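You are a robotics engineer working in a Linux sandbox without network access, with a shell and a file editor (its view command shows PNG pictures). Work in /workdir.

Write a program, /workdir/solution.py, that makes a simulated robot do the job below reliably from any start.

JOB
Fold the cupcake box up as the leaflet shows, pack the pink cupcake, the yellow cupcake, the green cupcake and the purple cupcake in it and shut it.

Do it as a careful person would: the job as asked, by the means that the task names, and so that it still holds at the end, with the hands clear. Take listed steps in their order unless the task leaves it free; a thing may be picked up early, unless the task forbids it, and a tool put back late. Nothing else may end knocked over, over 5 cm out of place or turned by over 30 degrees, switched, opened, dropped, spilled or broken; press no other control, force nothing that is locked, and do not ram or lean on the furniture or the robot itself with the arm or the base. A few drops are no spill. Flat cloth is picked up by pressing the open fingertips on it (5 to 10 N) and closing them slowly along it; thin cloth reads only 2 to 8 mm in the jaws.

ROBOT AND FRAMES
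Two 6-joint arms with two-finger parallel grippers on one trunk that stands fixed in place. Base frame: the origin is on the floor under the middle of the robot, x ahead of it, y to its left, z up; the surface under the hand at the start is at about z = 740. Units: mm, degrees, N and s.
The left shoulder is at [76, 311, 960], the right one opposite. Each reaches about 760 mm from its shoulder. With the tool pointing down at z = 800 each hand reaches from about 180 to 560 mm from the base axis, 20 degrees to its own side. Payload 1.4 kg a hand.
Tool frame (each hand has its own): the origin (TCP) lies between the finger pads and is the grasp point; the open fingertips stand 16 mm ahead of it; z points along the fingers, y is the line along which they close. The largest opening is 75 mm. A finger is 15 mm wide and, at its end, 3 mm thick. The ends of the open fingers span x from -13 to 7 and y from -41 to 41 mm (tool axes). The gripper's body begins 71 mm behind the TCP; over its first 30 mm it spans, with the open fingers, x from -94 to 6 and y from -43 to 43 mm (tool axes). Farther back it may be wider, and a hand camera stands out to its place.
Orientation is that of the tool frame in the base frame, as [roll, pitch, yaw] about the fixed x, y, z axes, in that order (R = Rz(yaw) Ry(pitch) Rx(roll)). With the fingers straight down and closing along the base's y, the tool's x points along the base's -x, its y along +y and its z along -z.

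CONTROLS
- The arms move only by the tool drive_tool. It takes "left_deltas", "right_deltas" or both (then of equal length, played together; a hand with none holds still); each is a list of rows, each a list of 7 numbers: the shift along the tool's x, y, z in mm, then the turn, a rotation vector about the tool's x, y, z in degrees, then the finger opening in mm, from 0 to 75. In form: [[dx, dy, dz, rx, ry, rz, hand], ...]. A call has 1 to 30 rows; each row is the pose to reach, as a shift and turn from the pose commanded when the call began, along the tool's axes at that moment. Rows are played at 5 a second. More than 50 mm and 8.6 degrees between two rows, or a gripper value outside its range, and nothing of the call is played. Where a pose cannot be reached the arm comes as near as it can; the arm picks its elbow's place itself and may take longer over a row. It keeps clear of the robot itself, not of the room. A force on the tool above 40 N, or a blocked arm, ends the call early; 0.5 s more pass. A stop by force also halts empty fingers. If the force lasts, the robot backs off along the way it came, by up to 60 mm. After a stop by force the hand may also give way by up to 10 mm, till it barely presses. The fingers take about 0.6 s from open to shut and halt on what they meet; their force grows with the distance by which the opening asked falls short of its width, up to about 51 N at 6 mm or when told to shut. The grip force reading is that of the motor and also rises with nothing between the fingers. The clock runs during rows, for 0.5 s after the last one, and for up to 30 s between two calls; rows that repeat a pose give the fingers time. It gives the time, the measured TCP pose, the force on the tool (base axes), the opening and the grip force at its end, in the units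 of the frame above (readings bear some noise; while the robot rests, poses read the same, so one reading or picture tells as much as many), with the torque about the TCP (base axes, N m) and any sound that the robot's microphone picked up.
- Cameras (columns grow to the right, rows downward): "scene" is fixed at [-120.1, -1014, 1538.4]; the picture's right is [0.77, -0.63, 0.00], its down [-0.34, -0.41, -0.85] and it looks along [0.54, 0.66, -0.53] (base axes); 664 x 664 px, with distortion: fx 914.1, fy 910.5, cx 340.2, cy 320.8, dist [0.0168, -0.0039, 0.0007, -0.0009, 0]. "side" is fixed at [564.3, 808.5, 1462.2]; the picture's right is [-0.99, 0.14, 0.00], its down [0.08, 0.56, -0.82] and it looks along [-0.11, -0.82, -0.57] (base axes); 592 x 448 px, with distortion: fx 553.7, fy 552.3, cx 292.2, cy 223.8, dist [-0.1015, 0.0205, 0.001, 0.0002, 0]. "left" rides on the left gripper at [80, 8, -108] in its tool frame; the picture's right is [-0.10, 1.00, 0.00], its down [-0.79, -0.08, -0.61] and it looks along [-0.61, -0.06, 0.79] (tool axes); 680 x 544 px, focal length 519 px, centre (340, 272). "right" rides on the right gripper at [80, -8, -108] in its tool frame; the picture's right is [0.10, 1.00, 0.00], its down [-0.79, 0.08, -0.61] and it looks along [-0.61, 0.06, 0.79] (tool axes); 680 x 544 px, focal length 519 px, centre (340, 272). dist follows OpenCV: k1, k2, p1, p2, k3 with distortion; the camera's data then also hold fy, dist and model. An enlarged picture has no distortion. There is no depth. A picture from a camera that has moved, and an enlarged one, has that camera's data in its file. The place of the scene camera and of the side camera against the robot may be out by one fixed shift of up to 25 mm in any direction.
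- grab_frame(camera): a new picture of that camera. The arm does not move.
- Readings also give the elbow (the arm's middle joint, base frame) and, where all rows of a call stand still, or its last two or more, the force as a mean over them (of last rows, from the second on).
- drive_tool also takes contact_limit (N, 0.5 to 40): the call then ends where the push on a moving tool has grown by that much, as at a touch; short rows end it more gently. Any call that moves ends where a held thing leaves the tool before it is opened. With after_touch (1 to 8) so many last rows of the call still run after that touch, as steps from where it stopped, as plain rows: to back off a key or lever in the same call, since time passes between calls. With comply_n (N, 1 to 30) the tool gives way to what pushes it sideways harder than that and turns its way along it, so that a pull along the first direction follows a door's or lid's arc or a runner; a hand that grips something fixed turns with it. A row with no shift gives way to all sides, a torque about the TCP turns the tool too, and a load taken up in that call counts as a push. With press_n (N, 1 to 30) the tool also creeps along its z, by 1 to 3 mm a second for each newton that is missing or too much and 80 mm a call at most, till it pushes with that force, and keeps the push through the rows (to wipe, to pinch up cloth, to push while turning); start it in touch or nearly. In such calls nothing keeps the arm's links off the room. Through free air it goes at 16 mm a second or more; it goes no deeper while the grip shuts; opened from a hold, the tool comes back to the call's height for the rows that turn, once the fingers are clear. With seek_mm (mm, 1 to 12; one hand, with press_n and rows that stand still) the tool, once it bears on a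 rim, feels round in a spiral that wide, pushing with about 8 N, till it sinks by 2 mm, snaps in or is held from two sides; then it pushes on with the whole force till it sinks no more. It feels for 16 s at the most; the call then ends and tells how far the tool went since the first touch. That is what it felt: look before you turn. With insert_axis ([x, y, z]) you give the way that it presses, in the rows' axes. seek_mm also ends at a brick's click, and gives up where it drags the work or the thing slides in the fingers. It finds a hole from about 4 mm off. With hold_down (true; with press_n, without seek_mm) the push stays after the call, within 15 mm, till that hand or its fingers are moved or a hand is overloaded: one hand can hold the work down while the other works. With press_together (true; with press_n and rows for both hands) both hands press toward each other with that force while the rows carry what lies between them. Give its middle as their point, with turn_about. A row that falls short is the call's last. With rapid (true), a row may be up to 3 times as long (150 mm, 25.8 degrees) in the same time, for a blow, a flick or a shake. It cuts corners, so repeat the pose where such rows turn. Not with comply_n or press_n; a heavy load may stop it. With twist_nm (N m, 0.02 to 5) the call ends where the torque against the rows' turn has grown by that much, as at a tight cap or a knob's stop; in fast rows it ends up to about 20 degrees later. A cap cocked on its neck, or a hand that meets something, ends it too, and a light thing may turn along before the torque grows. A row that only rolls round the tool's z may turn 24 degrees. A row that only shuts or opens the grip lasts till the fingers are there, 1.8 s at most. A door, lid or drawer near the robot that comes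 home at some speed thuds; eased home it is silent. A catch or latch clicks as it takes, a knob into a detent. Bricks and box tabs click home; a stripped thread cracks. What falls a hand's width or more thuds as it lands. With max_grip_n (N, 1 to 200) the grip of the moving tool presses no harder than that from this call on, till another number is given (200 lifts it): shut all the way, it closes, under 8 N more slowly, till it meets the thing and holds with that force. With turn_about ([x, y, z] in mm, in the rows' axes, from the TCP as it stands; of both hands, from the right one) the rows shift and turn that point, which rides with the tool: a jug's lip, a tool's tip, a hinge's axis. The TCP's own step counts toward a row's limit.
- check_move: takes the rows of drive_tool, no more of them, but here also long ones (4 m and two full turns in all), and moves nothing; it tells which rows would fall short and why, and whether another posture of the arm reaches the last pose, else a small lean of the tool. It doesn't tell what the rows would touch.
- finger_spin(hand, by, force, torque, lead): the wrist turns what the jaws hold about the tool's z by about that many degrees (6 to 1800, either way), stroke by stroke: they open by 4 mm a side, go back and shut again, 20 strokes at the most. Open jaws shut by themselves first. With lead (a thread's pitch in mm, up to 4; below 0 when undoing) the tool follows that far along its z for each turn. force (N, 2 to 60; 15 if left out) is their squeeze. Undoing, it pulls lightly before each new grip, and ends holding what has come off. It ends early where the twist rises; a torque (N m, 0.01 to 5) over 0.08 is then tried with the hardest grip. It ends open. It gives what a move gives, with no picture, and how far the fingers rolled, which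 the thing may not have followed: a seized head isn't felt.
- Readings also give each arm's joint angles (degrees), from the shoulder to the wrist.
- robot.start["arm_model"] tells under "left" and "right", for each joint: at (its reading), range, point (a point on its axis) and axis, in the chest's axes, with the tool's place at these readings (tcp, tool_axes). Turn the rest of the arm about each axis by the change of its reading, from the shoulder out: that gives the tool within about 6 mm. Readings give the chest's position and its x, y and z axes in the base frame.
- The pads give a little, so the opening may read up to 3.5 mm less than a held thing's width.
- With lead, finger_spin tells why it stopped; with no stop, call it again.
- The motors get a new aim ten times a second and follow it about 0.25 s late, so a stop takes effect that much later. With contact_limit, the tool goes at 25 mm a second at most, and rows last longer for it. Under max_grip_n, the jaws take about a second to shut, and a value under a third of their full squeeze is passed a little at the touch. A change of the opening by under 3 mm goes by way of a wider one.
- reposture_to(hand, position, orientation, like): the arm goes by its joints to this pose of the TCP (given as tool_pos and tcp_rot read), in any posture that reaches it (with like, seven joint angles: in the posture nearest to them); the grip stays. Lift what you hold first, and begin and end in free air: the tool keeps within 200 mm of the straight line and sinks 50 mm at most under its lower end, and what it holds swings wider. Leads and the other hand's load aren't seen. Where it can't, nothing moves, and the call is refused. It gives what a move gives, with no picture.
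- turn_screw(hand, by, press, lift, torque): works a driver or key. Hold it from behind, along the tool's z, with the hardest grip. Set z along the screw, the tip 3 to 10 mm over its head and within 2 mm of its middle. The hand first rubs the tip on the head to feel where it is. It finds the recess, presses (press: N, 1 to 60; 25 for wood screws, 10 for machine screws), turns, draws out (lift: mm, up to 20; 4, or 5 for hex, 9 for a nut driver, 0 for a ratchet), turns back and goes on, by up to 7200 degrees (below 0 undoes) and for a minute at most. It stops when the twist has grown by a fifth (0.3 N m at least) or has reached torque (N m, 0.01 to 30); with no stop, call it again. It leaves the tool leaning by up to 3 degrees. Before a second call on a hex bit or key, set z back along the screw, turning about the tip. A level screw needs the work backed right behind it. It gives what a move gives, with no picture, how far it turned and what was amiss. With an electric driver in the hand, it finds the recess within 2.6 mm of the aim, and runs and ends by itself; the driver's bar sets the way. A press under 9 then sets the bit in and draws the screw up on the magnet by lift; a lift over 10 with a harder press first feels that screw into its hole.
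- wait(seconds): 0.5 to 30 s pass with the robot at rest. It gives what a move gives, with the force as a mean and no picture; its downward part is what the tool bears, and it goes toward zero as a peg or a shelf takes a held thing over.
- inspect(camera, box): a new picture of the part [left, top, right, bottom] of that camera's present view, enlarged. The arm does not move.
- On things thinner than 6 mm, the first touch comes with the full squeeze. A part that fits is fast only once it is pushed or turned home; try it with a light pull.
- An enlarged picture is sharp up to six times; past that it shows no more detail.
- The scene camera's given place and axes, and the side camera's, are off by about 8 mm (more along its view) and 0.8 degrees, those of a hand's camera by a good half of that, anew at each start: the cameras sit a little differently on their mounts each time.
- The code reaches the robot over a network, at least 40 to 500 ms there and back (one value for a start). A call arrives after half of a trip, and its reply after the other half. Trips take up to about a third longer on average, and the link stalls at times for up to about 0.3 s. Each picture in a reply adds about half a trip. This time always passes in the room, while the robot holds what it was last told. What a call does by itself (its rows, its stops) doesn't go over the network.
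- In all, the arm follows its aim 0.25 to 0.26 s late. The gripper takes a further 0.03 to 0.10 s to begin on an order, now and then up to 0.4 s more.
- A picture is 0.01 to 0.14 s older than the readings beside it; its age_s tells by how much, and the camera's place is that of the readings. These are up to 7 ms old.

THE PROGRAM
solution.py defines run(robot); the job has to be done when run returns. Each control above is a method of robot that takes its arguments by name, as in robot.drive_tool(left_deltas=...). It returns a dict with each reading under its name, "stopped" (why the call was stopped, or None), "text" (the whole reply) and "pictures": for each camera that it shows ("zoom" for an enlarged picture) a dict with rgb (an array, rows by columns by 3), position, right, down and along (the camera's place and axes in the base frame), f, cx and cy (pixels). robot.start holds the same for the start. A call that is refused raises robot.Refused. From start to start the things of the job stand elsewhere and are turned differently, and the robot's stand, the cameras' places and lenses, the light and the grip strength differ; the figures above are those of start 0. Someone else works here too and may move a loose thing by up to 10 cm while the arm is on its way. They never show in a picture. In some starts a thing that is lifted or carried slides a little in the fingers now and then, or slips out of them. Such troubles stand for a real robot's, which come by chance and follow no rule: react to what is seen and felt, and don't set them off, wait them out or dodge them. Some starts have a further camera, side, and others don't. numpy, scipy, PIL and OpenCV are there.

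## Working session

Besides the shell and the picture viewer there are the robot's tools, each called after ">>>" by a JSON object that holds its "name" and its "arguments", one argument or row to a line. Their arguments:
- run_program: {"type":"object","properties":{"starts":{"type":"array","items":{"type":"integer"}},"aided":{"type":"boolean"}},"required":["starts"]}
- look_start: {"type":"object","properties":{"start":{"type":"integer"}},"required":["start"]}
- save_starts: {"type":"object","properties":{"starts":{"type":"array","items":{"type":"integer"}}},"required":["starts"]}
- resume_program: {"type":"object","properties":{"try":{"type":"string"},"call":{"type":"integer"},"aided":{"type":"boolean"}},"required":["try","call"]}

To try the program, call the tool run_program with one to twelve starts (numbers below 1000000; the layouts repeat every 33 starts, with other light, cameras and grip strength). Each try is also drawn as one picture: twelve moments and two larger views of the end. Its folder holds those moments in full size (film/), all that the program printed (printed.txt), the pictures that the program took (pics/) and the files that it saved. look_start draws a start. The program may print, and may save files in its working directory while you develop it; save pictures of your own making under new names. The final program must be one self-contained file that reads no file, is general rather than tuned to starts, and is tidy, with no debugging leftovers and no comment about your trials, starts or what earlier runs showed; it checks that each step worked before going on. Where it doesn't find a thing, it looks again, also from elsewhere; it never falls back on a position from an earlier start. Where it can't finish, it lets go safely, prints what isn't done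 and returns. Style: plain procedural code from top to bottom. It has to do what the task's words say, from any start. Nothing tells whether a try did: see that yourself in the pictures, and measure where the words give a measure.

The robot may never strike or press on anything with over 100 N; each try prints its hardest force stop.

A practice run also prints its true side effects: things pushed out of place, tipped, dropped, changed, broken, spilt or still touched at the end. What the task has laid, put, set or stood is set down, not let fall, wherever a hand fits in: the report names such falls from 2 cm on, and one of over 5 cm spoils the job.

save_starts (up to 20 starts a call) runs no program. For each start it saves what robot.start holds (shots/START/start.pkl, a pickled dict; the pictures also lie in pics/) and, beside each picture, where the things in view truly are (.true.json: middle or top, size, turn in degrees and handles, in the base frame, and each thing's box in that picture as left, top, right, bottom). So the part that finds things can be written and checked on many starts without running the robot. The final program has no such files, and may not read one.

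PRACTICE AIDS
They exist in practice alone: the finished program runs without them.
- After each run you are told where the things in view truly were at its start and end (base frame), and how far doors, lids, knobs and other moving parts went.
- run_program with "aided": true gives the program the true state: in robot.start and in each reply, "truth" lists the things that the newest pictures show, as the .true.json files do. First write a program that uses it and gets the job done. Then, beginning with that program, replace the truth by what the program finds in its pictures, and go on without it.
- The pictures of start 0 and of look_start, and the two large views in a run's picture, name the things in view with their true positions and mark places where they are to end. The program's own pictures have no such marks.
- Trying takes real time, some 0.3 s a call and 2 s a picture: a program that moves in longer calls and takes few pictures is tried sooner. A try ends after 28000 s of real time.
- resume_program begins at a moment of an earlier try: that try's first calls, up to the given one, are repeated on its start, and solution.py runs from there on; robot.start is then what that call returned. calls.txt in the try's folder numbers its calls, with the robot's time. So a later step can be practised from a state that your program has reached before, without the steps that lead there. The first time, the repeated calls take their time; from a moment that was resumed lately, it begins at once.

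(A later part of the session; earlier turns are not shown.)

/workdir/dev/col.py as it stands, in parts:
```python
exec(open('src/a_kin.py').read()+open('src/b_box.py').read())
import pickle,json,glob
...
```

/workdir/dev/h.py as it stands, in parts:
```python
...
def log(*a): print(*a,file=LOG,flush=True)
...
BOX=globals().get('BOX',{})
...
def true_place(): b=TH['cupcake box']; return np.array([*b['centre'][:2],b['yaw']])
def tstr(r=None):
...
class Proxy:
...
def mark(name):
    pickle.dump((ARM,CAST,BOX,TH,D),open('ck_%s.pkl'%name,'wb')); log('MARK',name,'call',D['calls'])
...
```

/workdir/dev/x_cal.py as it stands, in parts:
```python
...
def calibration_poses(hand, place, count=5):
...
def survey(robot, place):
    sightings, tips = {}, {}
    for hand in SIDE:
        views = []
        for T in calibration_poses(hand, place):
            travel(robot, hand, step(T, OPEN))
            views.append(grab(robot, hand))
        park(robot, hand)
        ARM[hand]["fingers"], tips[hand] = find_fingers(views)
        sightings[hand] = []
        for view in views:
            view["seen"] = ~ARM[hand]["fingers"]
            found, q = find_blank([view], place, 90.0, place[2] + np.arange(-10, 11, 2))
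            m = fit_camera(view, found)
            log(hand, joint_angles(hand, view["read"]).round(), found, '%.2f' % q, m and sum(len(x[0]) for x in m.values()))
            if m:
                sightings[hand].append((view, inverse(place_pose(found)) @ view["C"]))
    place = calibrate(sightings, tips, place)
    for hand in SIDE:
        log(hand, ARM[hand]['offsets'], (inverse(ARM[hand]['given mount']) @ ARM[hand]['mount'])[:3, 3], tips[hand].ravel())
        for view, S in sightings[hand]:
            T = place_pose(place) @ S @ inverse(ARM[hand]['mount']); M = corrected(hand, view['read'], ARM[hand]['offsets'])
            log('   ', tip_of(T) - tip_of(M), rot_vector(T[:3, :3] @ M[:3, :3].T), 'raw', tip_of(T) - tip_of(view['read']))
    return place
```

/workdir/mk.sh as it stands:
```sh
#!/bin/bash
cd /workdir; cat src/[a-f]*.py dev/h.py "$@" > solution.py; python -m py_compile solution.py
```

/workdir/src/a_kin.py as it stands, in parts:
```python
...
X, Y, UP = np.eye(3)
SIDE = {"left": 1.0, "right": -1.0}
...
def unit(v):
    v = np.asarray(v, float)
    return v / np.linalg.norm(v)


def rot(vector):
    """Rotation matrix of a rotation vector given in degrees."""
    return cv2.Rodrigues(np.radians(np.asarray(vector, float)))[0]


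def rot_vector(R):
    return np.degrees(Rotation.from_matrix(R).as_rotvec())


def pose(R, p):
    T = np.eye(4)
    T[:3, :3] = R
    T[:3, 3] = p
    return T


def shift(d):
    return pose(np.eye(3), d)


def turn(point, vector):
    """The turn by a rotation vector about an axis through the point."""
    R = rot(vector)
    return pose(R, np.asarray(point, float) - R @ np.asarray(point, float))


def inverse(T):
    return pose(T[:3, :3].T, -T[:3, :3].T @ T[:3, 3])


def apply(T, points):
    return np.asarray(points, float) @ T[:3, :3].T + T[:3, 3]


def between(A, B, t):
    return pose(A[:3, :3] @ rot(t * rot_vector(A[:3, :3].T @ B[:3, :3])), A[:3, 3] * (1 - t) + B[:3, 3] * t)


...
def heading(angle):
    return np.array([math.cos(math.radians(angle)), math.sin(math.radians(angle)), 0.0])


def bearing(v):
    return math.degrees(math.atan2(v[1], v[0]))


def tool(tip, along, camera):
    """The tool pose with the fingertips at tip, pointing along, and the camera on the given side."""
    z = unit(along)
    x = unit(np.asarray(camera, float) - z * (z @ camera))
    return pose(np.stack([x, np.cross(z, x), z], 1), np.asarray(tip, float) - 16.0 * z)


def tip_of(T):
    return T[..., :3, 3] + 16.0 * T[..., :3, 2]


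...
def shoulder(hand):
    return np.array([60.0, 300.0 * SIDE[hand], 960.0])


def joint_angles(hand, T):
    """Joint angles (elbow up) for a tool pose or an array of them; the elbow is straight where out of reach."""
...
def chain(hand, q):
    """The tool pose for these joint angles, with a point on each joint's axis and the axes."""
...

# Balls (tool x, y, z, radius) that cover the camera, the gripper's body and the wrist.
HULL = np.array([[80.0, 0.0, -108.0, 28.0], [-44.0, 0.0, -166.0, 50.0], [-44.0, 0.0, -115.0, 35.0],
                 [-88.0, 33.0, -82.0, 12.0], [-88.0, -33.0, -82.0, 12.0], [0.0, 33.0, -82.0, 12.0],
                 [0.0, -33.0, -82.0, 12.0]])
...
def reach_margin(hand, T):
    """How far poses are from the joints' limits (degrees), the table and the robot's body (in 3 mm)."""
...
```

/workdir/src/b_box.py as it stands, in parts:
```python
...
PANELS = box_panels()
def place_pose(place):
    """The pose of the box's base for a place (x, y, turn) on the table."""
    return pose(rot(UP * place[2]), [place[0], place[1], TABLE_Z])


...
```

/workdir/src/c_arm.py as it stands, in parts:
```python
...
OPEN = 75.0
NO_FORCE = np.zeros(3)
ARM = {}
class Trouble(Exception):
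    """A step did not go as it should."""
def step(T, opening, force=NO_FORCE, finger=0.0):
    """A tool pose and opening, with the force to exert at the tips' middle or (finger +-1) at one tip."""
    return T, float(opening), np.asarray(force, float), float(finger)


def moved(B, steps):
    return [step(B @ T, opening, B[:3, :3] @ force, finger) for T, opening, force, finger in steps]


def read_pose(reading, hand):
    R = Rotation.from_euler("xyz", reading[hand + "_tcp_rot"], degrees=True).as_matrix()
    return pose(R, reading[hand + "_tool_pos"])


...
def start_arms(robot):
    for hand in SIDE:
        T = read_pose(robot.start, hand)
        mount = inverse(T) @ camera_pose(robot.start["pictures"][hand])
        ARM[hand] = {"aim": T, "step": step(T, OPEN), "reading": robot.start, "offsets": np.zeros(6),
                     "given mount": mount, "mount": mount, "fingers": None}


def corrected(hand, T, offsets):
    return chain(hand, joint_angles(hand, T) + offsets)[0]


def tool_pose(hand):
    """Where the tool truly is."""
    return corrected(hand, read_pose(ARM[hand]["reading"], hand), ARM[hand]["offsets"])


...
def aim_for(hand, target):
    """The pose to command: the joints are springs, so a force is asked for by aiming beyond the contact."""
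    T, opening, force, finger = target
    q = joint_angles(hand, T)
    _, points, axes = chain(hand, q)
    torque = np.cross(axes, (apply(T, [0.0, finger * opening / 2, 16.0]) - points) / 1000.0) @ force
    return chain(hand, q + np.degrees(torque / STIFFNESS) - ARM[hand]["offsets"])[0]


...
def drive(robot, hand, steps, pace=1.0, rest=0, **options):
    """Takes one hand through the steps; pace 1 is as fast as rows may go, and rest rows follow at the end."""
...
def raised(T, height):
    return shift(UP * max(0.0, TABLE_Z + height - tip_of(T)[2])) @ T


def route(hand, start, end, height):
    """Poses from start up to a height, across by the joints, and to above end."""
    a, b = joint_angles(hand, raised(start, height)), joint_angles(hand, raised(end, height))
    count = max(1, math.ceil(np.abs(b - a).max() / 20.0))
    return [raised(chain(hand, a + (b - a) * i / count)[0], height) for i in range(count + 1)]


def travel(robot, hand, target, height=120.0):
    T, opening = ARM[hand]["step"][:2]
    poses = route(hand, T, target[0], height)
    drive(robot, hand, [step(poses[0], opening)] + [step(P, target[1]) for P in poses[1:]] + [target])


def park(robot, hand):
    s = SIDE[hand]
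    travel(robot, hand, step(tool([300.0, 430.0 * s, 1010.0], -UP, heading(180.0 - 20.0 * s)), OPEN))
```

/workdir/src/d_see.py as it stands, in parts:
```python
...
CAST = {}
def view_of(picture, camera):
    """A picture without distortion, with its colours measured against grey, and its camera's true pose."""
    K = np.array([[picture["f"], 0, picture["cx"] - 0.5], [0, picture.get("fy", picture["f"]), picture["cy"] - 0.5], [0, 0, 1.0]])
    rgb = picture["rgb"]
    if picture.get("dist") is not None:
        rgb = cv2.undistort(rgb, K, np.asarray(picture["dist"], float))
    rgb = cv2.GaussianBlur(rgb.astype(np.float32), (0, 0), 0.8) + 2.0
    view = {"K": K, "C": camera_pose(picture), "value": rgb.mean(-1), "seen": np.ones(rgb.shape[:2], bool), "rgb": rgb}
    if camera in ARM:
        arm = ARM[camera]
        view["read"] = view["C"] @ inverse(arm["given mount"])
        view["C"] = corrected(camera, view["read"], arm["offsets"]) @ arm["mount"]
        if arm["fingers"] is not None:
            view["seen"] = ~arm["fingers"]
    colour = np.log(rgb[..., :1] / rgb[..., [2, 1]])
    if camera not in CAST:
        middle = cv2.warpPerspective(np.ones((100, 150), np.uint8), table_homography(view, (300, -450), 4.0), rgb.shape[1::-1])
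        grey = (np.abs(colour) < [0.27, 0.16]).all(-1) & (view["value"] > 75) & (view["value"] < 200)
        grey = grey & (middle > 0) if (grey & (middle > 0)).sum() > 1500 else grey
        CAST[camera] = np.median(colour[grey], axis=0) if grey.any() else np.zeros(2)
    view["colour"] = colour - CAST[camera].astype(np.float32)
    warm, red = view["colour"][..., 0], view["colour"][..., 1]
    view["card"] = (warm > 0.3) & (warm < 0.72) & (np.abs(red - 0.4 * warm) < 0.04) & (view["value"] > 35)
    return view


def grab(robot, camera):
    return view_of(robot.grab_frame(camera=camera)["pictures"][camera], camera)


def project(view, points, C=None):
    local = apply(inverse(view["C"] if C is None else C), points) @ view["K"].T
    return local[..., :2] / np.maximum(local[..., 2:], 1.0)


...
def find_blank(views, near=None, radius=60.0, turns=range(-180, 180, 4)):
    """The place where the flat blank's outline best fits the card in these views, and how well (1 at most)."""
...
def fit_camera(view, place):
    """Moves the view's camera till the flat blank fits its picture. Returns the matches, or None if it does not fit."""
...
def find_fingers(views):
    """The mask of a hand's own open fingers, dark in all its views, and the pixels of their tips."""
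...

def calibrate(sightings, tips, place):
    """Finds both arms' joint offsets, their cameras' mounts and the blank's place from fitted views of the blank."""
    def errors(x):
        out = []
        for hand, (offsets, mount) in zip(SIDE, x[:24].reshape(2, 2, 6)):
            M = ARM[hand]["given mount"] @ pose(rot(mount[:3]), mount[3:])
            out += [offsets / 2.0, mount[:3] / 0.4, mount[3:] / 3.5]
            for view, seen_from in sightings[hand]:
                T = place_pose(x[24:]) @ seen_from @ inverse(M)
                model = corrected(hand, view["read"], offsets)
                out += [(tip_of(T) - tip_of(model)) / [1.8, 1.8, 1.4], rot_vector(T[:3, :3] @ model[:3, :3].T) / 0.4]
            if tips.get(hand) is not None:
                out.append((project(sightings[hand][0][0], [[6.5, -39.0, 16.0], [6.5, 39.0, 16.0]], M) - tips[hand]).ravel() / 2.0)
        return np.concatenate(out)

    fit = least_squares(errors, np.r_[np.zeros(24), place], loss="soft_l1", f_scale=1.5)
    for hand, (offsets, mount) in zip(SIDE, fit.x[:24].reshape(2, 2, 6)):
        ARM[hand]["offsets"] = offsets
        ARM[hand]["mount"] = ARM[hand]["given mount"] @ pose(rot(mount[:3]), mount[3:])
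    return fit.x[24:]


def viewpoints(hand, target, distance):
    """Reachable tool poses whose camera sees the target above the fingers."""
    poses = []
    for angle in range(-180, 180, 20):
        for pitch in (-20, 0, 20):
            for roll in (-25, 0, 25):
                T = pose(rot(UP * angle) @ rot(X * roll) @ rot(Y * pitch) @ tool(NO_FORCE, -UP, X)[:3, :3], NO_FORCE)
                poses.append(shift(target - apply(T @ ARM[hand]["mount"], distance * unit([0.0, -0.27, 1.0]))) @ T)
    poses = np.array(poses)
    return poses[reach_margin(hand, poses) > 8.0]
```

```bash
cd /workdir; cat > dev/off.py <<'E'
import glob,pickle,sys,os
exec(''.join(open(f).read() for f in sorted(glob.glob('/workdir/src/[a-f]*.py'))))
np.set_printoptions(precision=1,suppress=True,linewidth=200)
NAMES={'front wall':'front','wall top':'rim','inner wall':'inner','back wall':'back','lid':'lid','lid flap':'flap','right lid wing':'right wing','left lid wing':'left wing'}
def load(run,n,fingers=None):
    p,cam,th,arms,cast,box=pickle.load(open(f'/workdir/runs/{run}/s{n:03d}.pkl','rb'))
    p['rgb']=cv2.imread(f'/workdir/runs/{run}/s{n:03d}.jpg')[...,::-1]
    for h in arms: ARM.setdefault(h,{'fingers':None}).update(arms[h])
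    CAST.update(cast); v=view_of(p,cam); v['cam']=cam; v['th']=th; v['box']=box
    v['angles']={NAMES.get(k,k):t['now'] for k,t in th.items() if 'now' in t}
    if 'cupcake box' in th: b=th['cupcake box']; v['place']=np.array([*b['centre'][:2],b['yaw']])
    return v
E
cat > dev/t_cal.py <<'E'
exec(open('dev/off.py').read())
st=pickle.load(open('shots/10/start.pkl','rb')); print(st['chest position'],st['chest axes'])
V=[load('029_start10',n) for n in range(2,12)]; tp=V[0]['place']
for h in SIDE:
    vs=[v for v in V if v['cam']==h]; m,tips=find_fingers(vs); S=[]
    for v in vs:
        v['seen']=~m; p,q=find_blank([v],tp,90,tp[2]+np.arange(-10,11,2)); fit_camera(v,p); S.append(inverse(place_pose(p))@v['C'])
    for mode in (0,1,2):
        def f(x,show=False):
            M=ARM[h]['given mount']@pose(rot(x[6:9]),x[9:12]); out=[x[:6]/2,x[6:9]/.4,x[9:12]/3.5,(project(vs[0],[[6.5,-39,16],[6.5,39,16]],M)-tips).ravel()/2,x[12:15]/(.001,30,.001)[mode],x[15:]/(.001,.001,2)[mode]]
            for v,s in zip(vs,S):
                T=place_pose(tp+x[12:15]*[1,1,.1])@s@inverse(M); K=turn(shoulder(h),[*x[15:17],0])@corrected(h,v['read'],x[:6])
                out+=[(tip_of(T)-tip_of(K))/1.7,rot_vector(T[:3,:3]@K[:3,:3].T)/.4]
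            return np.concatenate(out)
        r=least_squares(f,np.zeros(17)); print(h,mode,'cost %.1f'%r.cost,r.x)
E
python dev/t_cal.py
```

```text
[-0.2, -0.0, 959.8] [[1.0, -0.0004, 0.0], [0.0004, 1.0, 0.0], [0.0, 0.0, 1.0]]
left 0 cost 61.3 [-0.9  2.5 -3.3  5.5  1.7 -0.9 -0.  -0.   0.3 -2.4  0.1  6.3 -0.   0.   0.   0.  -0. ]
left 1 cost 10.9 [ -0.4   0.    0.7   4.2   1.8  -0.9  -0.1   0.1   0.1  -2.5   0.4   1.5 -17.5   4.7  -1.8   0.   -0. ]
left 2 cost 60.5 [-0.9  2.7 -3.3  5.5  1.4 -0.9  0.  -0.1  0.3 -2.3  0.2  6.2 -0.   0.   0.   0.2 -0.4]
right 0 cost 22.9 [-0.5  0.  -0.3  0.9  0.1  0.6  0.1 -0.7 -0.2 -4.3 -6.  -1.4  0.   0.  -0.  -0.  -0. ]
right 1 cost 10.4 [-0.   0.4 -1.   1.2  0.1  1.3  0.1 -0.7 -0.3 -4.  -6.1  1.3  1.5  5.3 -1.8 -0.  -0. ]
right 2 cost 21.4 [-0.5  0.1 -0.1  0.7 -0.1  0.7  0.1 -0.6 -0.1 -4.6 -6.  -1.5  0.   0.  -0.  -0.2 -0.3]
```

```bash
cd /workdir; cat > dev/e12.py <<'E'
def run(robot):
    robot=Proxy(robot); start_arms(robot)
    for h in SIDE: park(robot,h)
    place=true_place()
    for hand in SIDE:
        for T in calibration_poses(hand, place, 18):
            travel(robot, hand, step(T, OPEN)); grab(robot, hand)
        park(robot, hand)
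E
./mk.sh dev/x_cal.py dev/e12.py
```

```text
(no output)
```

>>> {"name": "run_program", "arguments": {
  "starts": [10,12],
  "aided": true
}}

```text
start 10: the program ran to its end; ended at 124 s after 76 calls; force stops 0; side effects: none; picture: runs/030_start10/film.png
truly, at the start (base frame, mm): cupcake box middle [413.0, -6.0, 741.0], turned 173.0 degrees; pink cupcake middle [633.0, 80.0, 761.0], turned -125.0 degrees; cupcake box inside top [413.0, -8.0, 743.0], turned 173.0 degrees; yellow cupcake middle [400.0, 282.0, 761.0], turned 117.0 degrees; green cupcake middle [640.0, 235.0, 761.0], turned -166.0 degrees; purple cupcake middle [444.0, 352.0, 761.0], turned 5.0 degrees; cupcake box right back ear middle [297.0, -99.0, 741.0], turned to 0.0 degrees (shut 90.0, open 0.0); cupcake box right side middle [311.0, 7.0, 741.0], turned to -0.0 degrees (shut 90.0, open 0.0); cupcake box back wall middle [399.0, -113.0, 741.0], turned to -0.0 degrees (shut 90.0, open 0.0); cupcake box right lid wing middle [293.0, -207.0, 741.0], turned to 0.0 degrees (shut 90.0, open 0.0); cupcake box right front ear middle [325.0, 114.0, 741.0], turned to -0.0 degrees (shut 90.0, open 0.0); cupcake box lid middle [385.0, -215.0, 741.0], turned to -0.0 degrees (shut 90.0, open 0.0); cupcake box front wall middle [427.0, 101.0, 741.0], turned to -0.0 degrees (shut 90.0, open 0.0); cupcake box inner wall middle [435.0, 160.0, 741.0], turned to -0.0 degrees (shut 90.0, open 0.0); cupcake box wall top middle [431.0, 131.0, 741.0], turned to -0.0 degrees (shut 90.0, open 0.0); cupcake box left back ear middle [501.0, -126.0, 741.0], turned to 0.0 degrees (shut 90.0, open 0.0)
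truly, at the end (base frame, mm): cupcake box middle [413.0, -6.0, 741.0], turned 173.0 degrees; pink cupcake middle [633.0, 80.0, 761.0], turned -125.0 degrees; cupcake box inside top [413.0, -8.0, 743.0], turned 173.0 degrees; yellow cupcake middle [400.0, 282.0, 761.0], turned 117.0 degrees; green cupcake middle [640.0, 235.0, 761.0], turned -166.0 degrees; purple cupcake middle [444.0, 352.0, 761.0], turned 5.0 degrees; cupcake box lid flap middle [373.0, -313.0, 741.0], turned to 0.0 degrees (shut 90.0, open 0.0); cupcake box right lid wing middle [293.0, -207.0, 741.0], turned to 0.0 degrees (shut 90.0, open 0.0); cupcake box lid middle [385.0, -215.0, 741.0], turned to -0.0 degrees (shut 90.0, open 0.0); cupcake box left lid wing middle [477.0, -231.0, 741.0], turned to 0.0 degrees (shut 90.0, open 0.0); cupcake box inner wall middle [435.0, 160.0, 741.0], turned to -0.0 degrees (shut 90.0, open 0.0); cupcake box right front ear middle [325.0, 114.0, 741.0], turned to -0.0 degrees (shut 90.0, open 0.0); cupcake box wall top middle [431.0, 131.0, 741.0], turned to -0.0 degrees (shut 90.0, open 0.0); cupcake box right back ear middle [297.0, -99.0, 741.0], turned to 0.0 degrees (shut 90.0, open 0.0); cupcake box back wall middle [399.0, -113.0, 741.0], turned to -0.0 degrees (shut 90.0, open 0.0); cupcake box front wall middle [427.0, 101.0, 741.0], turned to -0.0 degrees (shut 90.0, open 0.0)
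truly, parts that move: cupcake box right back ear turns from 90 (shut) to 0 (open) degrees: 0 at the start, 0 to 0 on the way, 0 at the end; cupcake box right side turns from 90 (shut) to 0 (open) degrees: -0 at the start, -0 to -0 on the way, -0 at the end; cupcake box back wall turns from 90 (shut) to 0 (open) degrees: -0 at the start, -0 to -0 on the way, -0 at the end; cupcake box right lid wing turns from 90 (shut) to 0 (open) degrees: 0 at the start, 0 to 0 on the way, 0 at the end; cupcake box right front ear turns from 90 (shut) to 0 (open) degrees: -0 at the start, -0 to -0 on the way, -0 at the end; cupcake box lid turns from 90 (shut) to 0 (open) degrees: -0 at the start, -0 to -0 on the way, -0 at the end; cupcake box front wall turns from 90 (shut) to 0 (open) degrees: -0 at the start, -0 to -0 on the way, -0 at the end; cupcake box inner wall turns from 90 (shut) to 0 (open) degrees: -0 at the start, -0 to -0 on the way, -0 at the end

start 12: the program ran to its end; ended at 118 s after 76 calls; force stops 0; side effects: none; picture: runs/030_start12/film.png
truly, at the start (base frame, mm): cupcake box middle [460.0, -31.0, 741.0], turned -169.0 degrees; pink cupcake middle [489.0, 248.0, 761.0], turned -169.0 degrees; cupcake box inside top [460.0, -33.0, 743.0], turned -169.0 degrees; yellow cupcake middle [649.0, 124.0, 761.0], turned 170.0 degrees; green cupcake middle [346.0, 222.0, 761.0], turned 104.0 degrees; purple cupcake middle [311.0, 138.0, 761.0], turned -167.0 degrees; cupcake box right side middle [359.0, -50.0, 741.0], turned to -0.0 degrees (shut 90.0, open 0.0); cupcake box right front ear middle [339.0, 55.0, 741.0], turned to -0.0 degrees (shut 90.0, open 0.0); cupcake box right back ear middle [379.0, -156.0, 741.0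], turned to 0.0 degrees (shut 90.0, open 0.0); cupcake box front wall middle [440.0, 75.0, 741.0], turned to -0.0 degrees (shut 90.0, open 0.0); cupcake box wall top middle [434.0, 105.0, 741.0], turned to -0.0 degrees (shut 90.0, open 0.0); cupcake box inner wall middle [428.0, 134.0, 741.0], turned to -0.0 degrees (shut 90.0, open 0.0); cupcake box back wall middle [480.0, -137.0, 741.0], turned to -0.0 degrees (shut 90.0, open 0.0); cupcake box right lid wing middle [409.0, -259.0, 741.0], turned to 0.0 degrees (shut 90.0, open 0.0); cupcake box left side middle [561.0, -12.0, 741.0], turned to -0.0 degrees (shut 90.0, open 0.0); cupcake box left front ear middle [541.0, 94.0, 741.0], turned to -0.0 degrees (shut 90.0, open 0.0)
truly, at the end (base frame, mm): cupcake box middle [460.0, -31.0, 741.0], turned -169.0 degrees; pink cupcake middle [489.0, 248.0, 761.0], turned -169.0 degrees; cupcake box inside top [460.0, -33.0, 743.0], turned -169.0 degrees; yellow cupcake middle [649.0, 124.0, 761.0], turned 170.0 degrees; green cupcake middle [346.0, 222.0, 761.0], turned 104.0 degrees; purple cupcake middle [311.0, 138.0, 761.0], turned -167.0 degrees; cupcake box right lid wing middle [409.0, -259.0, 741.0], turned to 0.0 degrees (shut 90.0, open 0.0); cupcake box lid flap middle [518.0, -335.0, 741.0], turned to 0.0 degrees (shut 90.0, open 0.0); cupcake box lid middle [500.0, -238.0, 741.0], turned to 0.0 degrees (shut 90.0, open 0.0); cupcake box right back ear middle [379.0, -156.0, 741.0], turned to 0.0 degrees (shut 90.0, open 0.0); cupcake box inner wall middle [428.0, 134.0, 741.0], turned to -0.0 degrees (shut 90.0, open 0.0); cupcake box back wall middle [480.0, -137.0, 741.0], turned to -0.0 degrees (shut 90.0, open 0.0)
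truly, parts that move: cupcake box right side turns from 90 (shut) to 0 (open) degrees: -0 at the start, -0 to -0 on the way, -0 at the end; cupcake box right front ear turns from 90 (shut) to 0 (open) degrees: -0 at the start, -0 to -0 on the way, -0 at the end; cupcake box right back ear turns from 90 (shut) to 0 (open) degrees: 0 at the start, 0 to 0 on the way, 0 at the end; cupcake box front wall turns from 90 (shut) to 0 (open) degrees: -0 at the start, -0 to -0 on the way, -0 at the end; cupcake box wall top turns from 90 (shut) to 0 (open) degrees: -0 at the start, -0 to -0 on the way, -0 at the end; cupcake box inner wall turns from 90 (shut) to 0 (open) degrees: -0 at the start, -0 to -0 on the way, -0 at the end; cupcake box back wall turns from 90 (shut) to 0 (open) degrees: -0 at the start, -0 to -0 on the way, -0 at the end; cupcake box right lid wing turns from 90 (shut) to 0 (open) degrees: 0 at the start, 0 to 0 on the way, 0 at the end
```

```bash
cd /workdir; cat > dev/t_cal.py <<'E'
exec(open('dev/off.py').read())
def grav(hand,q):
    T,p,ax=chain(hand,q)
    ms=[(1,1.3,(p[1]+p[2])/2+.2*(p[2]-p[1])),(2,1.0,(p[2]+p[3])/2),(3,.45,(p[3]+p[4])/2),(4,.4,p[4]+40*T[:3,2]),(5,.6,apply(T,[-40,0,-90]))]
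    return np.array([sum(ax[j]@np.cross((c-p[j])/1000,-UP*9.81*m) for k,m,c in ms if k>=j) for j in range(6)])
for run in sys.argv[1:]:
  f=f'dev/{run}.pkl'
  if not os.path.exists(f):
    V=[load(run,n) for n in range(1,37)]; tp=V[0]['place']; out={}
    for h in SIDE:
        vs=[v for v in V if v['cam']==h]; m,tips=find_fingers(vs); S=[]
        for v in vs:
            v['seen']=~m; p,q=find_blank([v],tp,90,tp[2]+np.arange(-10,11,2))
            if fit_camera(v,p): S.append((v['read'],inverse(place_pose(p))@v['C']))
        out[h]=(S,tips,ARM[h]['given mount'],{'K':vs[0]['K']},tp)
    pickle.dump(out,open(f,'wb'))
  for h,(S,tips,M0,v0,tp) in pickle.load(open(f,'rb')).items():
    Q=[joint_angles(h,r) for r,_ in S]; G=[grav(h,q) for q in Q]
    groups={'shift':(12,15,15),'tilt':(15,17,1),'links':(17,21,5),'grav':(21,26,.7),'lash':(26,31,.5)}
    for on in ((),('shift',),('links',),('grav',),('lash',),('shift','tilt'),('shift','links'),('shift','grav'),('shift','lash'),('shift','grav','lash','links','tilt')):
        sig=np.r_[[2]*6,[.4]*3,[3.5]*3,[1e-3]*19]
        for k in on: sig[groups[k][0]:groups[k][1]]=groups[k][2]
        def res(x):
            M=M0@pose(rot(x[6:9]),x[9:12]); out=[]
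            for q,g,(r,s) in zip(Q,G,S):
                T=place_pose(tp)@s@inverse(M); K,p,a=chain(h,q+x[:6]+np.r_[0,x[21:26]*g[1:]+x[26:31]*np.tanh(g[1:]/.05)])
                K=shift(x[12:15]+x[17]*unit(p[2]-p[1])+x[18]*unit(p[3]-p[2])+x[19]*unit(p[4]-p[3])+x[20]*K[:3,2])@turn(shoulder(h),[*x[15:17],0])@K
                out.append(np.r_[(tip_of(T)-tip_of(K))/1.5,rot_vector(T[:3,:3]@K[:3,:3].T)/.3])
            return np.array(out),(project(v0,[[6.5,-39,16],[6.5,39,16]],M)-tips).ravel()/2
        r=least_squares(lambda x:np.r_[res(x*sig)[0].ravel(),res(x*sig)[1],x],np.zeros(31),max_nfev=6); x=r.x*sig
        print(run[-2:],h[0],len(S),'+'.join(on),'cost %.0f'%r.cost,'rms',res(x)[0][:,:3].std(0)*1.5,*[x[groups[k][0]:groups[k][1]].round(2).tolist() for k in on],x[:6] if len(on)!=2 else '')
E
python dev/t_cal.py $(ls runs | tail -2)
```

```text
10 l 14  cost 191 rms [2.5 3.9 4.5] [-1.   2.4 -3.   5.4  2.  -1.1]
10 l 14 shift cost 49 rms [1.9 1.4 1.8] [15.52, -5.37, -2.07] [-0.4  0.1  0.2  4.9  2.  -0.5]
10 l 14 links cost 86 rms [1.7 1.8 3.5] [10.27, 9.04, -1.22, 11.59] [-0.8  0.5 -0.4  4.9  1.9 -1.1]
10 l 14 grav cost 146 rms [2.  3.7 2.9] [-0.15, 0.42, -0.28, -1.84, -0.02] [-1.1  3.6 -4.9  5.1  1.7 -1.4]
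10 l 14 lash cost 166 rms [1.8 3.3 4.6] [0.15, -0.17, 0.37, -0.46, -0.2] [-1.1  2.3 -2.7  4.9  1.7 -1.3]
10 l 14 shift+tilt cost 36 rms [1.7 1.3 1.2] [18.04, -3.72, -2.68] [0.41, -0.74] 
10 l 14 shift+links cost 41 rms [1.6 0.9 1.8] [14.41, -4.21, -2.52] [5.64, 1.32, 2.24, 0.16] 
10 l 14 shift+grav cost 46 rms [1.8 1.3 1.7] [15.53, -5.47, -1.61] [0.04, 0.35, 0.1, -0.44, 0.02] 
10 l 14 shift+lash cost 46 rms [1.7 1.3 1.8] [14.91, -5.25, -2.33] [0.01, 0.0, 0.16, -0.13, 0.12] 
10 l 14 shift+grav+lash+links+tilt cost 23 rms [1.  0.7 1. ] [18.16, -2.48, -4.08] [0.04, 0.31, -0.16, 0.14, 0.02] [-0.01, -0.01, 0.08, 0.14, 0.15] [4.55, 2.72, -0.22, -0.49] [0.35, -1.11] [-0.  -0.1 -0.2  4.4  1.3 -0.1]
10 r 18  cost 72 rms [2.2 1.  1.1] [-0.5  0.1  0.1  0.5  0.   0.5]
10 r 18 shift cost 45 rms [1.5 1.4 0.9] [2.35, -5.17, -1.68] [ 0.2  0.2 -0.5  1.1  0.1  1.4]
10 r 18 links cost 71 rms [2.1 1.1 1.1] [-1.01, -0.58, -0.68, -1.09] [-0.5  0.3 -0.   0.5  0.1  0.5]
10 r 18 grav cost 66 rms [2.  1.1 1.2] [0.04, 0.29, 0.24, -0.06, 0.06] [-0.5 -0.2 -1.3  0.5  0.1  0.5]
10 r 18 lash cost 66 rms [2.  1.  1.3] [0.29, 0.0, 0.19, -0.01, 0.32] [-0.5 -0.2  0.1  0.4  0.1  0.5]
10 r 18 shift+tilt cost 39 rms [1.4 1.2 0.8] [3.13, -5.99, -2.1] [-0.26, -0.33] 
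10 r 18 shift+links cost 40 rms [1.2 1.2 0.9] [4.27, -4.34, -7.05] [-0.13, -1.62, -3.39, -2.89] 
10 r 18 shift+grav cost 39 rms [1.4 1.2 1. ] [3.28, -4.81, -1.77] [0.05, 0.05, 0.47, -0.01, 0.06] 
10 r 18 shift+lash cost 39 rms [1.3 1.3 1. ] [2.87, -5.0, -1.2] [0.33, -0.02, 0.19, 0.01, 0.32] 
10 r 18 shift+grav+lash+links+tilt cost 30 rms [1.1 1.1 0.9] [5.08, -5.09, -4.73] [0.02, -0.09, 0.37, 0.06, 0.02] [0.25, 0.0, 0.04, 0.05, 0.22] [0.08, -0.84, -0.65, -2.95] [-0.05, -0.44] [ 0.4 -0.1  0.1  1.  -0.   1.7]
12 l 16  cost 207 rms [2.6 3.  3.3] [ 1.  -1.   1.7 -3.4  0.7  1.5]
12 l 16 shift cost 44 rms [1.5 1.2 1.6] [-16.45, -1.49, 1.6] [-0.4  0.5 -0.6 -2.9  0.3  0. ]
12 l 16 links cost 131 rms [2.4 2.4 2. ] [-0.7, -8.25, 6.11, -11.29] [ 1.   0.4  0.2 -3.4  0.6  1.5]
12 l 16 grav cost 182 rms [2.4 3.3 2. ] [0.13, -0.08, 0.62, 0.67, 0.05] [ 1.1 -2.1  2.1 -3.3  0.7  1.5]
12 l 16 lash cost 204 rms [2.5 2.9 3.3] [-0.06, 0.09, 0.09, 0.13, 0.29] [ 1.1 -0.9  1.5 -3.3  0.7  1.5]
12 l 16 shift+tilt cost 38 rms [1.3 1.1 1.3] [-15.55, -0.05, 1.3] [0.13, -0.56] 
12 l 16 shift+links cost 40 rms [1.3 1.  1.5] [-17.16, -1.04, 2.12] [3.24, 0.01, 1.54, 0.61] 
12 l 16 shift+grav cost 42 rms [1.4 1.2 1.5] [-16.41, -1.61, 1.98] [0.03, 0.18, 0.22, -0.2, -0.01] 
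12 l 16 shift+lash cost 42 rms [1.4 1.1 1.6] [-16.64, -1.2, 1.78] [0.03, -0.04, 0.15, -0.05, -0.05] 
12 l 16 shift+grav+lash+links+tilt cost 32 rms [1.  1.  1.1] [-15.79, 0.11, 3.35] [0.02, 0.06, 0.23, 0.17, 0.0] [0.05, -0.02, 0.04, 0.2, 0.05] [2.98, -0.03, 2.0, 1.72] [-0.11, -1.03] [-0.3  0.9 -0.3 -3.3  0.1  0.3]
12 r 17  cost 115 rms [2.3 2.5 2.3] [-1.6  1.2 -1.5  3.3 -2.  -2.3]
12 r 17 shift cost 52 rms [1.7 1.1 1.7] [9.89, -1.02, -3.09] [-0.8  0.1 -0.2  3.2 -1.8 -1.4]
12 r 17 links cost 92 rms [2.1 2.2 1.9] [2.38, 5.45, -2.86, 4.02] [-1.7  0.2  0.2  2.7 -2.  -2.4]
12 r 17 grav cost 105 rms [2.  2.3 2. ] [-0.01, 0.39, 0.31, -0.75, 0.03] [-1.6  1.4 -3.5  3.1 -2.  -2.4]
12 r 17 lash cost 109 rms [2.1 2.3 2.4] [0.07, -0.08, 0.24, -0.18, 0.15] [-1.6  1.2 -1.4  3.  -1.9 -2.3]
12 r 17 shift+tilt cost 33 rms [1.4 0.9 1. ] [11.53, -2.43, -4.39] [-0.39, -0.65] 
12 r 17 shift+links cost 44 rms [1.2 1.  1.6] [11.5, -0.65, -8.81] [1.3, -1.15, -2.47, -3.79] 
12 r 17 shift+grav cost 42 rms [1.5 1.1 1.6] [11.23, -0.79, -3.35] [0.08, 0.25, 0.6, -0.02, 0.06] 
12 r 17 shift+lash cost 50 rms [1.5 1.1 1.7] [9.74, -1.23, -3.08] [0.01, -0.02, 0.19, -0.05, 0.26] 
12 r 17 shift+grav+lash+links+tilt cost 21 rms [0.7 0.8 0.8] [13.3, -2.48, -4.42] [0.06, 0.0, 0.23, 0.06, 0.03] [-0.04, 0.05, 0.11, 0.07, 0.28] [2.56, 0.85, 3.43, -3.65] [-0.29, -0.78] [-0.5 -0.7  0.8  2.8 -2.2 -0.9]
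```

```bash
cd /workdir
python - <<'E'
s=open('src/a_kin.py').read()
i=s.index('\n\n# Balls (tool'); tail=s[i:]; open('src/a_kin.py','w').write(s[:i])
tail=tail.replace("q = joint_angles(hand, T)","q = joints_at(hand, T)")
c=open('src/c_arm.py').read()
c=c.replace('''"offsets": np.zeros(6),
                     "given mount"''','''"offsets": np.zeros(6),
                     "base": np.eye(4), "given mount"''')
c=c.replace('''def corrected(hand, T, offsets):
    return chain(hand, joint_angles(hand, T) + offsets)[0]
''','''def joints_at(hand, T):
    return joint_angles(hand, inverse(ARM[hand]["base"]) @ T)


def corrected(hand, T):
    """The true pose for a pose as it is read."""
    return ARM[hand]["base"] @ chain(hand, joint_angles(hand, T) + ARM[hand]["offsets"])[0]
'''+tail)
c=c.replace('''    """Where the tool truly is."""
    return corrected(hand, read_pose(ARM[hand]["reading"], hand), ARM[hand]["offsets"])''','''    return corrected(hand, read_pose(ARM[hand]["reading"], hand))''')
c=c.replace('''    q = joint_angles(hand, T)
    _, points, axes = chain(hand, q)
''','''    q = joints_at(hand, T)
    T, points, axes = chain(hand, q)
''')
c=c.replace('''    a, b = joint_angles(hand, raised(start, height)), joint_angles(hand, raised(end, height))''','''    a, b = joints_at(hand, raised(start, height)), joints_at(hand, raised(end, height))''')
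c=c.replace('''raised(chain(hand, a + (b - a) * i / count)[0], height)''','''raised(ARM[hand]["base"] @ chain(hand, a + (b - a) * i / count)[0], height)''')
open('src/c_arm.py','w').write(c)
d=open('src/d_see.py').read()
d=d.replace('corrected(camera, view["read"], arm["offsets"])','corrected(camera, view["read"])')
i=d.index('def calibrate('); j=d.index('def viewpoints(')
d=d[:i]+'''def calibrate(sightings, tips, place):
    """Fits each arm's joint offsets, base and camera mount, and the blank's place, to fitted views of the blank."""
    spread = np.array([2.0] * 6 + [0.4] * 3 + [3.5] * 3 + [0.5] * 3 + [8.0, 8.0, 4.0])

    def errors(x):
        out = [x[:36]]
        for hand, values in zip(SIDE, x[:36].reshape(2, 18) * spread):
            arm = ARM[hand]
            arm["offsets"] = values[:6]
            arm["mount"] = arm["given mount"] @ pose(rot(values[6:9]), values[9:12])
            arm["base"] = shift(values[15:]) @ turn(shoulder(hand), values[12:15])
            for view, seen_from in sightings[hand]:
                T = place_pose(place + x[36:]) @ seen_from @ inverse(arm["mount"])
                model = corrected(hand, view["read"])
                out += [(tip_of(T) - tip_of(model)) / 1.5, rot_vector(T[:3, :3] @ model[:3, :3].T) / 0.35]
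            if tips[hand] is not None:
                pixels = project(sightings[hand][0][0], [[6.5, -39.0, 16.0], [6.5, 39.0, 16.0]], arm["mount"])
                out.append((pixels - tips[hand]).ravel() / 2.0)
        return np.concatenate(out)

    x = least_squares(errors, np.zeros(39), loss="soft_l1", f_scale=2.0, max_nfev=25).x
    errors(x)
    return place + x[36:]


'''+d[j:]
open('src/d_see.py','w').write(d)
x=open('dev/x_cal.py').read().replace("corrected(hand, view['read'], ARM[hand]['offsets'])","corrected(hand, view['read'])").replace('count=5','count=6').replace("tips[hand].ravel())","ARM[hand]['base'][:3,3])")
open('dev/x_cal.py','w').write(x)
E
cat > dev/x_act.py <<'E'
def leaning(out, lean, slant, camera):
    """The way the tool points and its camera's side: leaning towards out, and slanting towards the camera."""
    side = np.cross(UP, out) * camera
    back = out * math.sin(math.radians(lean)) + UP * math.cos(math.radians(lean))
    return -(back * math.cos(math.radians(slant)) + side * math.sin(math.radians(slant))), side


def finger_at(point, out, lean, slant, camera, opening, outer):
    """The tool pose with the pad's end of the outer (1) or inner (-1) finger at the point, and that finger's sign."""
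    T = tool(point, *leaning(out, lean, slant, camera))
    finger = outer * np.sign(T[:3, 1] @ out)
    return shift(-finger * opening / 2 * T[:3, 1] + UP * 6.5 * abs(math.sin(math.radians(slant)))) @ T, finger


def best(hand, options, B):
    scores = [min(reach_margin(hand, np.array([B @ s[0] for part in o for s in part]))) for o in options.values()]
    k = list(options)[int(np.argmax(scores))]
    log('   option', hand, k, 'margin %.0f' % max(scores))
    if max(scores) < 0: raise Trouble('reach')
    return [moved(B, part) for part in options[k]]


def press_steps(point, force, azimuth, lean, camera, opening=0.0):
    T = tool(point, *leaning(heading(azimuth), lean, 0, camera))
    T = shift(UP * 3 * math.sin(math.radians(lean))) @ T
    above = step(shift(UP * 50) @ T, opening)
    return [above], [step(T, opening), step(T, opening, -UP * force)], [step(T, opening), above]


def press_options(point, force, leans=(0, 15, 30)):
    return {(a, l, c): press_steps(point, force, a, l, c) for a in range(0, 360, 30) for l in leans for c in (1, -1)}


def lift_steps(top, slant, camera, push=6.0):
    crease, length = PANELS['lid']['crease'], 333.5 - 134.8
    def at(angle, gap, height, force):
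        out = Y * math.cos(math.radians(angle)) + UP * math.sin(math.radians(angle))
        T, f = finger_at(crease + out * (length + 3 + gap) + UP * (height - 0.7), Y, 15, slant, camera, 0, 1)
        return step(T, 0, -out * force[0] - UP * force[1])
    lift = [at(12 * 0, 12, 0, (0, 0)), at(0, 12, 0, (0, 4)), at(0, 0, 0, (push + 3, 4))]
    return [at(0, 12, 50, (0, 0))], lift, [at(a, 0, 0, (push, 0)) for a in np.linspace(0, top, 9)], [at(top, 0, 0, (0, 0)), at(top, 30, 0, (0, 0))]


def fork_steps(name, length, along, tilt, slant, camera, end=110.0, lean=25.0, depth=20.0):
    """tilt: the attitude of the blank while it is in the air"""
    p = PANELS[name]; out = p['out']; crease = p['crease'] + p['axis'] * along
    def edge(a): return crease + length * (out * math.cos(math.radians(a)) + UP * math.sin(math.radians(a)))
    def at(a, lean, w, d=NO_FORCE, force=NO_FORCE):
        back = out * math.sin(math.radians(lean)) + UP * math.cos(math.radians(lean))
        normal = np.cross(p['axis'], out * math.cos(math.radians(a)) + UP * math.sin(math.radians(a)))
        T, f = finger_at(edge(a) - normal * 1.5 - back * depth + d, out, lean, slant, camera, max(w, 3.0), 1)
        return step(T, w, force)
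    e = 90 - lean
    def gap(a): return depth * math.tan(math.radians(e - a)) + 3 / math.cos(math.radians(e - a))
    above = [at(0, lean, gap(0), out * 18 + UP * 70)]
    down = [at(0, lean, gap(0), out * 18), at(0, lean, gap(0), -out * 4)]
    close = [at(a, lean, gap(a), -out * 2) for a in (5, 10, 20, 35, 50)] + [at(e, lean, 0)]
    fold = [at(a, 90 - a, 0, force=-UP * 5) for a in np.linspace(e, end, 5)]
    back = [at(a, 90 - a, 0) for a in np.linspace(end, e, 4)]
    away = [at(e, lean, 30), at(e, lean, 30, (out * math.sin(math.radians(lean)) + UP * math.cos(math.radians(lean))) * 40)]
    return moved(tilt, above), moved(tilt, down), moved(tilt, close), fold, back, away


def squeeze_steps(name, length, along, angle, target, slant, camera, roll=27.0, press=25.0):
    p = PANELS[name]; out = p['out']; crease = p['crease'] + p['axis'] * along
    sin, cos = lambda a: math.sin(math.radians(a)), lambda a: math.cos(math.radians(a))
    first = 4.0
    d = (71.0 - 1.5 - length * sin(angle) * sin(first)) / cos(first) - length * cos(angle)
    d = min(d, length * sin(min(target - 90 - roll, 90)) / cos(roll) + 6)
    top = min(target, 90 + roll + math.degrees(math.asin(min(1, (d - 3) * cos(roll) / length))))
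    thumb = crease - out * d + UP * 1.5
    def at(lean, w, dd=NO_FORCE, force=0.0):
        T, f = finger_at(thumb + dd, out, -lean, slant, camera, w, -1)
        return step(T, w, -UP * force, f)
    def gap(a, lean):
        if a < 90 + lean: return (d + length * cos(a)) * cos(lean) + length * sin(a) * sin(lean) + 1.5
        return (d * sin(a) + 1.5 - 1.5 * cos(a)) / sin(a - lean)
    above = [at(first, OPEN, out * 10 + UP * (length + 20))]
    down = [at(first, OPEN, out * 10 + UP * 10), at(first, OPEN, UP * 10), at(first, OPEN), at(first, OPEN, force=press)]
    angles = np.linspace(angle, top, 9)
    leans = np.interp(angles, [angle, max(angle + 20, 95)], [first, roll])
    fold = [at(l, min(OPEN, gap(a, l) - 1.0), force=press) for a, l in zip(angles, leans)]
    undo = [at(first, OPEN, force=press), at(first, OPEN), at(first, OPEN, UP * (length + 20))]
    squeeze_steps.info = (round(d), round(top))
    return above, down, fold, undo


def now_place():
    return place_pose_inv(BOX['W'] @ place_pose(true_place()))
def place_pose_inv(B): return np.array([B[0, 3], B[1, 3], bearing(B[:3, 0])])
def nowB(): return BOX['W'] @ place_pose(true_place())
def say(tag,*hands):
    out=[tag,'t%.0f'%D.get('t',0)]; Bi=inverse(nowB())
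    for h in hands:
        r=ARM[h]['reading']; out+=[h[0],apply(Bi,tip_of(tool_pose(h))).round(),'e',(Bi[:3,:3]@(tip_of(tool_pose(h))-tip_of(ARM[h]['step'][0]))).round(),'F',(-Bi[:3,:3]@r[h+'_wrist_force']).round(),'w%.0f'%r[h+'_opening']]
    log(*out,tstr())
SL=(-20,-10,0,10,20,30)
E
cat > dev/e11.py <<'E'
def run(robot):
    robot=Proxy(robot); D['start']=10; start_arms(robot)
    place,q=find_blank([view_of(robot.start['pictures']['scene'],'scene')])
    for h in SIDE: park(robot,h)
    place=survey(robot,place); log(place,true_place()); BOX['W']=place_pose(place)@inverse(place_pose(true_place()))
    mark('cal')
    # drag with one hand, circling
    h='right'; B=nowB(); P=np.array([0,45,3.]); B1=place_pose([385,-30,195])
    T=tool(P,-UP,X if reach_margin(h,B@tool(P,-UP,X))>reach_margin(h,B@tool(P,-UP,-X)) else -X)
    travel(robot,h,step(shift(UP*30)@B@T,OPEN)); drive(robot,h,[step(B@T,OPEN),step(B@T,OPEN,-UP*7)],.5); say('pressed',h)
    path=[shift(12*(heading(720*t)-X))@between(B@T,B1@T,t) for t in np.linspace(0,1,25)]
    drive(robot,h,[step(b,OPEN,-UP*7+3.4*unit(b[:3,3]-a[:3,3])) for a,b in zip(path,path[1:])]); say('dragged',h)
    drive(robot,h,[step(B1@T,OPEN),step(shift(UP*40)@B1@T,OPEN)]); log(now_place()); park(robot,h); mark('dragged')
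    B=nowB()
    H=best('left',press_options(np.array([0,108,3.]),20),B)
    L=best('right',{(s,c):lift_steps(55,s,c) for s in (-10,0,10) for c in (1,-1)},B)
    travel(robot,'left',H[0][0]); drive(robot,'left',H[1],.5); say('hold','left')
    travel(robot,'right',L[0][0]); drive(robot,'right',L[1],.3); say('edge','right')
    for i in (0,3,6): drive(robot,'right',L[2][i:i+3],.3); say('lift','right')
    drive(robot,'right',L[3],.5); say('off','right'); drive(robot,'left',H[2]); say('free'); mark('lid')
E
./mk.sh dev/x_cal.py dev/x_act.py dev/e11.py
```

```text
(no output)
```

>>> {"name": "run_program", "arguments": {
  "starts": [10],
  "aided": true
}}

```text
start 10: the program crashed; ended at 93 s after 35 calls; force stops 0; side effects: none; picture: runs/031_start10/film.png
truly, at the start (base frame, mm): cupcake box middle [413.0, -6.0, 741.0], turned 173.0 degrees; pink cupcake middle [633.0, 80.0, 761.0], turned -125.0 degrees; cupcake box inside top [413.0, -8.0, 743.0], turned 173.0 degrees; yellow cupcake middle [400.0, 282.0, 761.0], turned 117.0 degrees; green cupcake middle [640.0, 235.0, 761.0], turned -166.0 degrees; purple cupcake middle [444.0, 352.0, 761.0], turned 5.0 degrees; cupcake box right back ear middle [297.0, -99.0, 741.0], turned to 0.0 degrees (shut 90.0, open 0.0); cupcake box right side middle [311.0, 7.0, 741.0], turned to -0.0 degrees (shut 90.0, open 0.0); cupcake box back wall middle [399.0, -113.0, 741.0], turned to -0.0 degrees (shut 90.0, open 0.0); cupcake box right lid wing middle [293.0, -207.0, 741.0], turned to 0.0 degrees (shut 90.0, open 0.0); cupcake box right front ear middle [325.0, 114.0, 741.0], turned to -0.0 degrees (shut 90.0, open 0.0); cupcake box lid middle [385.0, -215.0, 741.0], turned to -0.0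 degrees (shut 90.0, open 0.0); cupcake box front wall middle [427.0, 101.0, 741.0], turned to -0.0 degrees (shut 90.0, open 0.0); cupcake box inner wall middle [435.0, 160.0, 741.0], turned to -0.0 degrees (shut 90.0, open 0.0); cupcake box wall top middle [431.0, 131.0, 741.0], turned to -0.0 degrees (shut 90.0, open 0.0); cupcake box left back ear middle [501.0, -126.0, 741.0], turned to 0.0 degrees (shut 90.0, open 0.0)
truly, at the end (base frame, mm): cupcake box middle [401.0, -30.0, 741.0], turned -179.0 degrees; pink cupcake middle [633.0, 80.0, 761.0], turned -125.0 degrees; cupcake box inside top [401.0, -32.0, 743.0], turned -179.0 degrees; yellow cupcake middle [400.0, 282.0, 761.0], turned 117.0 degrees; green cupcake middle [640.0, 235.0, 761.0], turned -166.0 degrees; purple cupcake middle [444.0, 352.0, 761.0], turned 5.0 degrees; cupcake box back wall middle [402.0, -139.0, 741.0], turned to 0.0 degrees (shut 90.0, open 0.0); cupcake box right back ear middle [299.0, -139.0, 742.0], turned to 0.1 degrees (shut 90.0, open 0.0); cupcake box lid middle [403.0, -242.0, 741.0], turned to -0.0 degrees (shut 90.0, open 0.0); cupcake box left back ear middle [505.0, -137.0, 742.0], turned to 0.1 degrees (shut 90.0, open 0.0); cupcake box right lid wing middle [310.0, -246.0, 742.0], turned to 0.0 degrees (shut 90.0, open 0.0); cupcake box right side middle [298.0, -31.0, 742.0], turned to 0.1 degrees (shut 90.0, open 0.0); cupcake box left lid wing middle [495.0, -244.0, 742.0], turned to 0.1 degrees (shut 90.0, open 0.0); cupcake box left side middle [504.0, -29.0, 742.0], turned to 0.1 degrees (shut 90.0, open 0.0); cupcake box lid flap middle [404.0, -340.0, 741.0], turned to 0.0 degrees (shut 90.0, open 0.0); cupcake box front wall middle [400.0, 78.0, 742.0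], turned to 0.0 degrees (shut 90.0, open 0.0)
truly, parts that move: cupcake box right back ear turns from 90 (shut) to 0 (open) degrees: 0 at the start, 0 to 0.1 on the way, 0.1 at the end; cupcake box right side turns from 90 (shut) to 0 (open) degrees: -0 at the start, -0 to 0.1 on the way, 0.1 at the end; cupcake box back wall turns from 90 (shut) to 0 (open) degrees: -0 at the start, -0 to -0 on the way, 0 at the end; cupcake box right lid wing turns from 90 (shut) to 0 (open) degrees: 0 at the start, 0 to 0 on the way, 0 at the end; cupcake box right front ear turns from 90 (shut) to 0 (open) degrees: -0 at the start, -0 to -0 on the way, 0 at the end; cupcake box lid turns from 90 (shut) to 0 (open) degrees: -0 at the start, -0 to -0 on the way, -0 at the end; cupcake box front wall turns from 90 (shut) to 0 (open) degrees: -0 at the start, -0 to -0 on the way, 0 at the end; cupcake box inner wall turns from 90 (shut) to 0 (open) degrees: -0 at the start, -0 to -0 on the way, 0 at the end
Traceback (most recent call last):
  File "solution.py", line 755, in run
    travel(robot,'left',H[0][0]); drive(robot,'left',H[1],.5); say('hold','left')
                                  ~~~~~^^^^^^^^^^^^^^^^^^^^^^
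  File "solution.py", line 300, in drive
    raise Trouble("the %s arm was held up: %s" % (hand, reading["stopped"] or "it fell short"))
<run_path>.Trouble: the left arm was held up: stopped in row 11 (left hand): the arm was blocked (hand on something outside); the commanded pose is now the measured one
```

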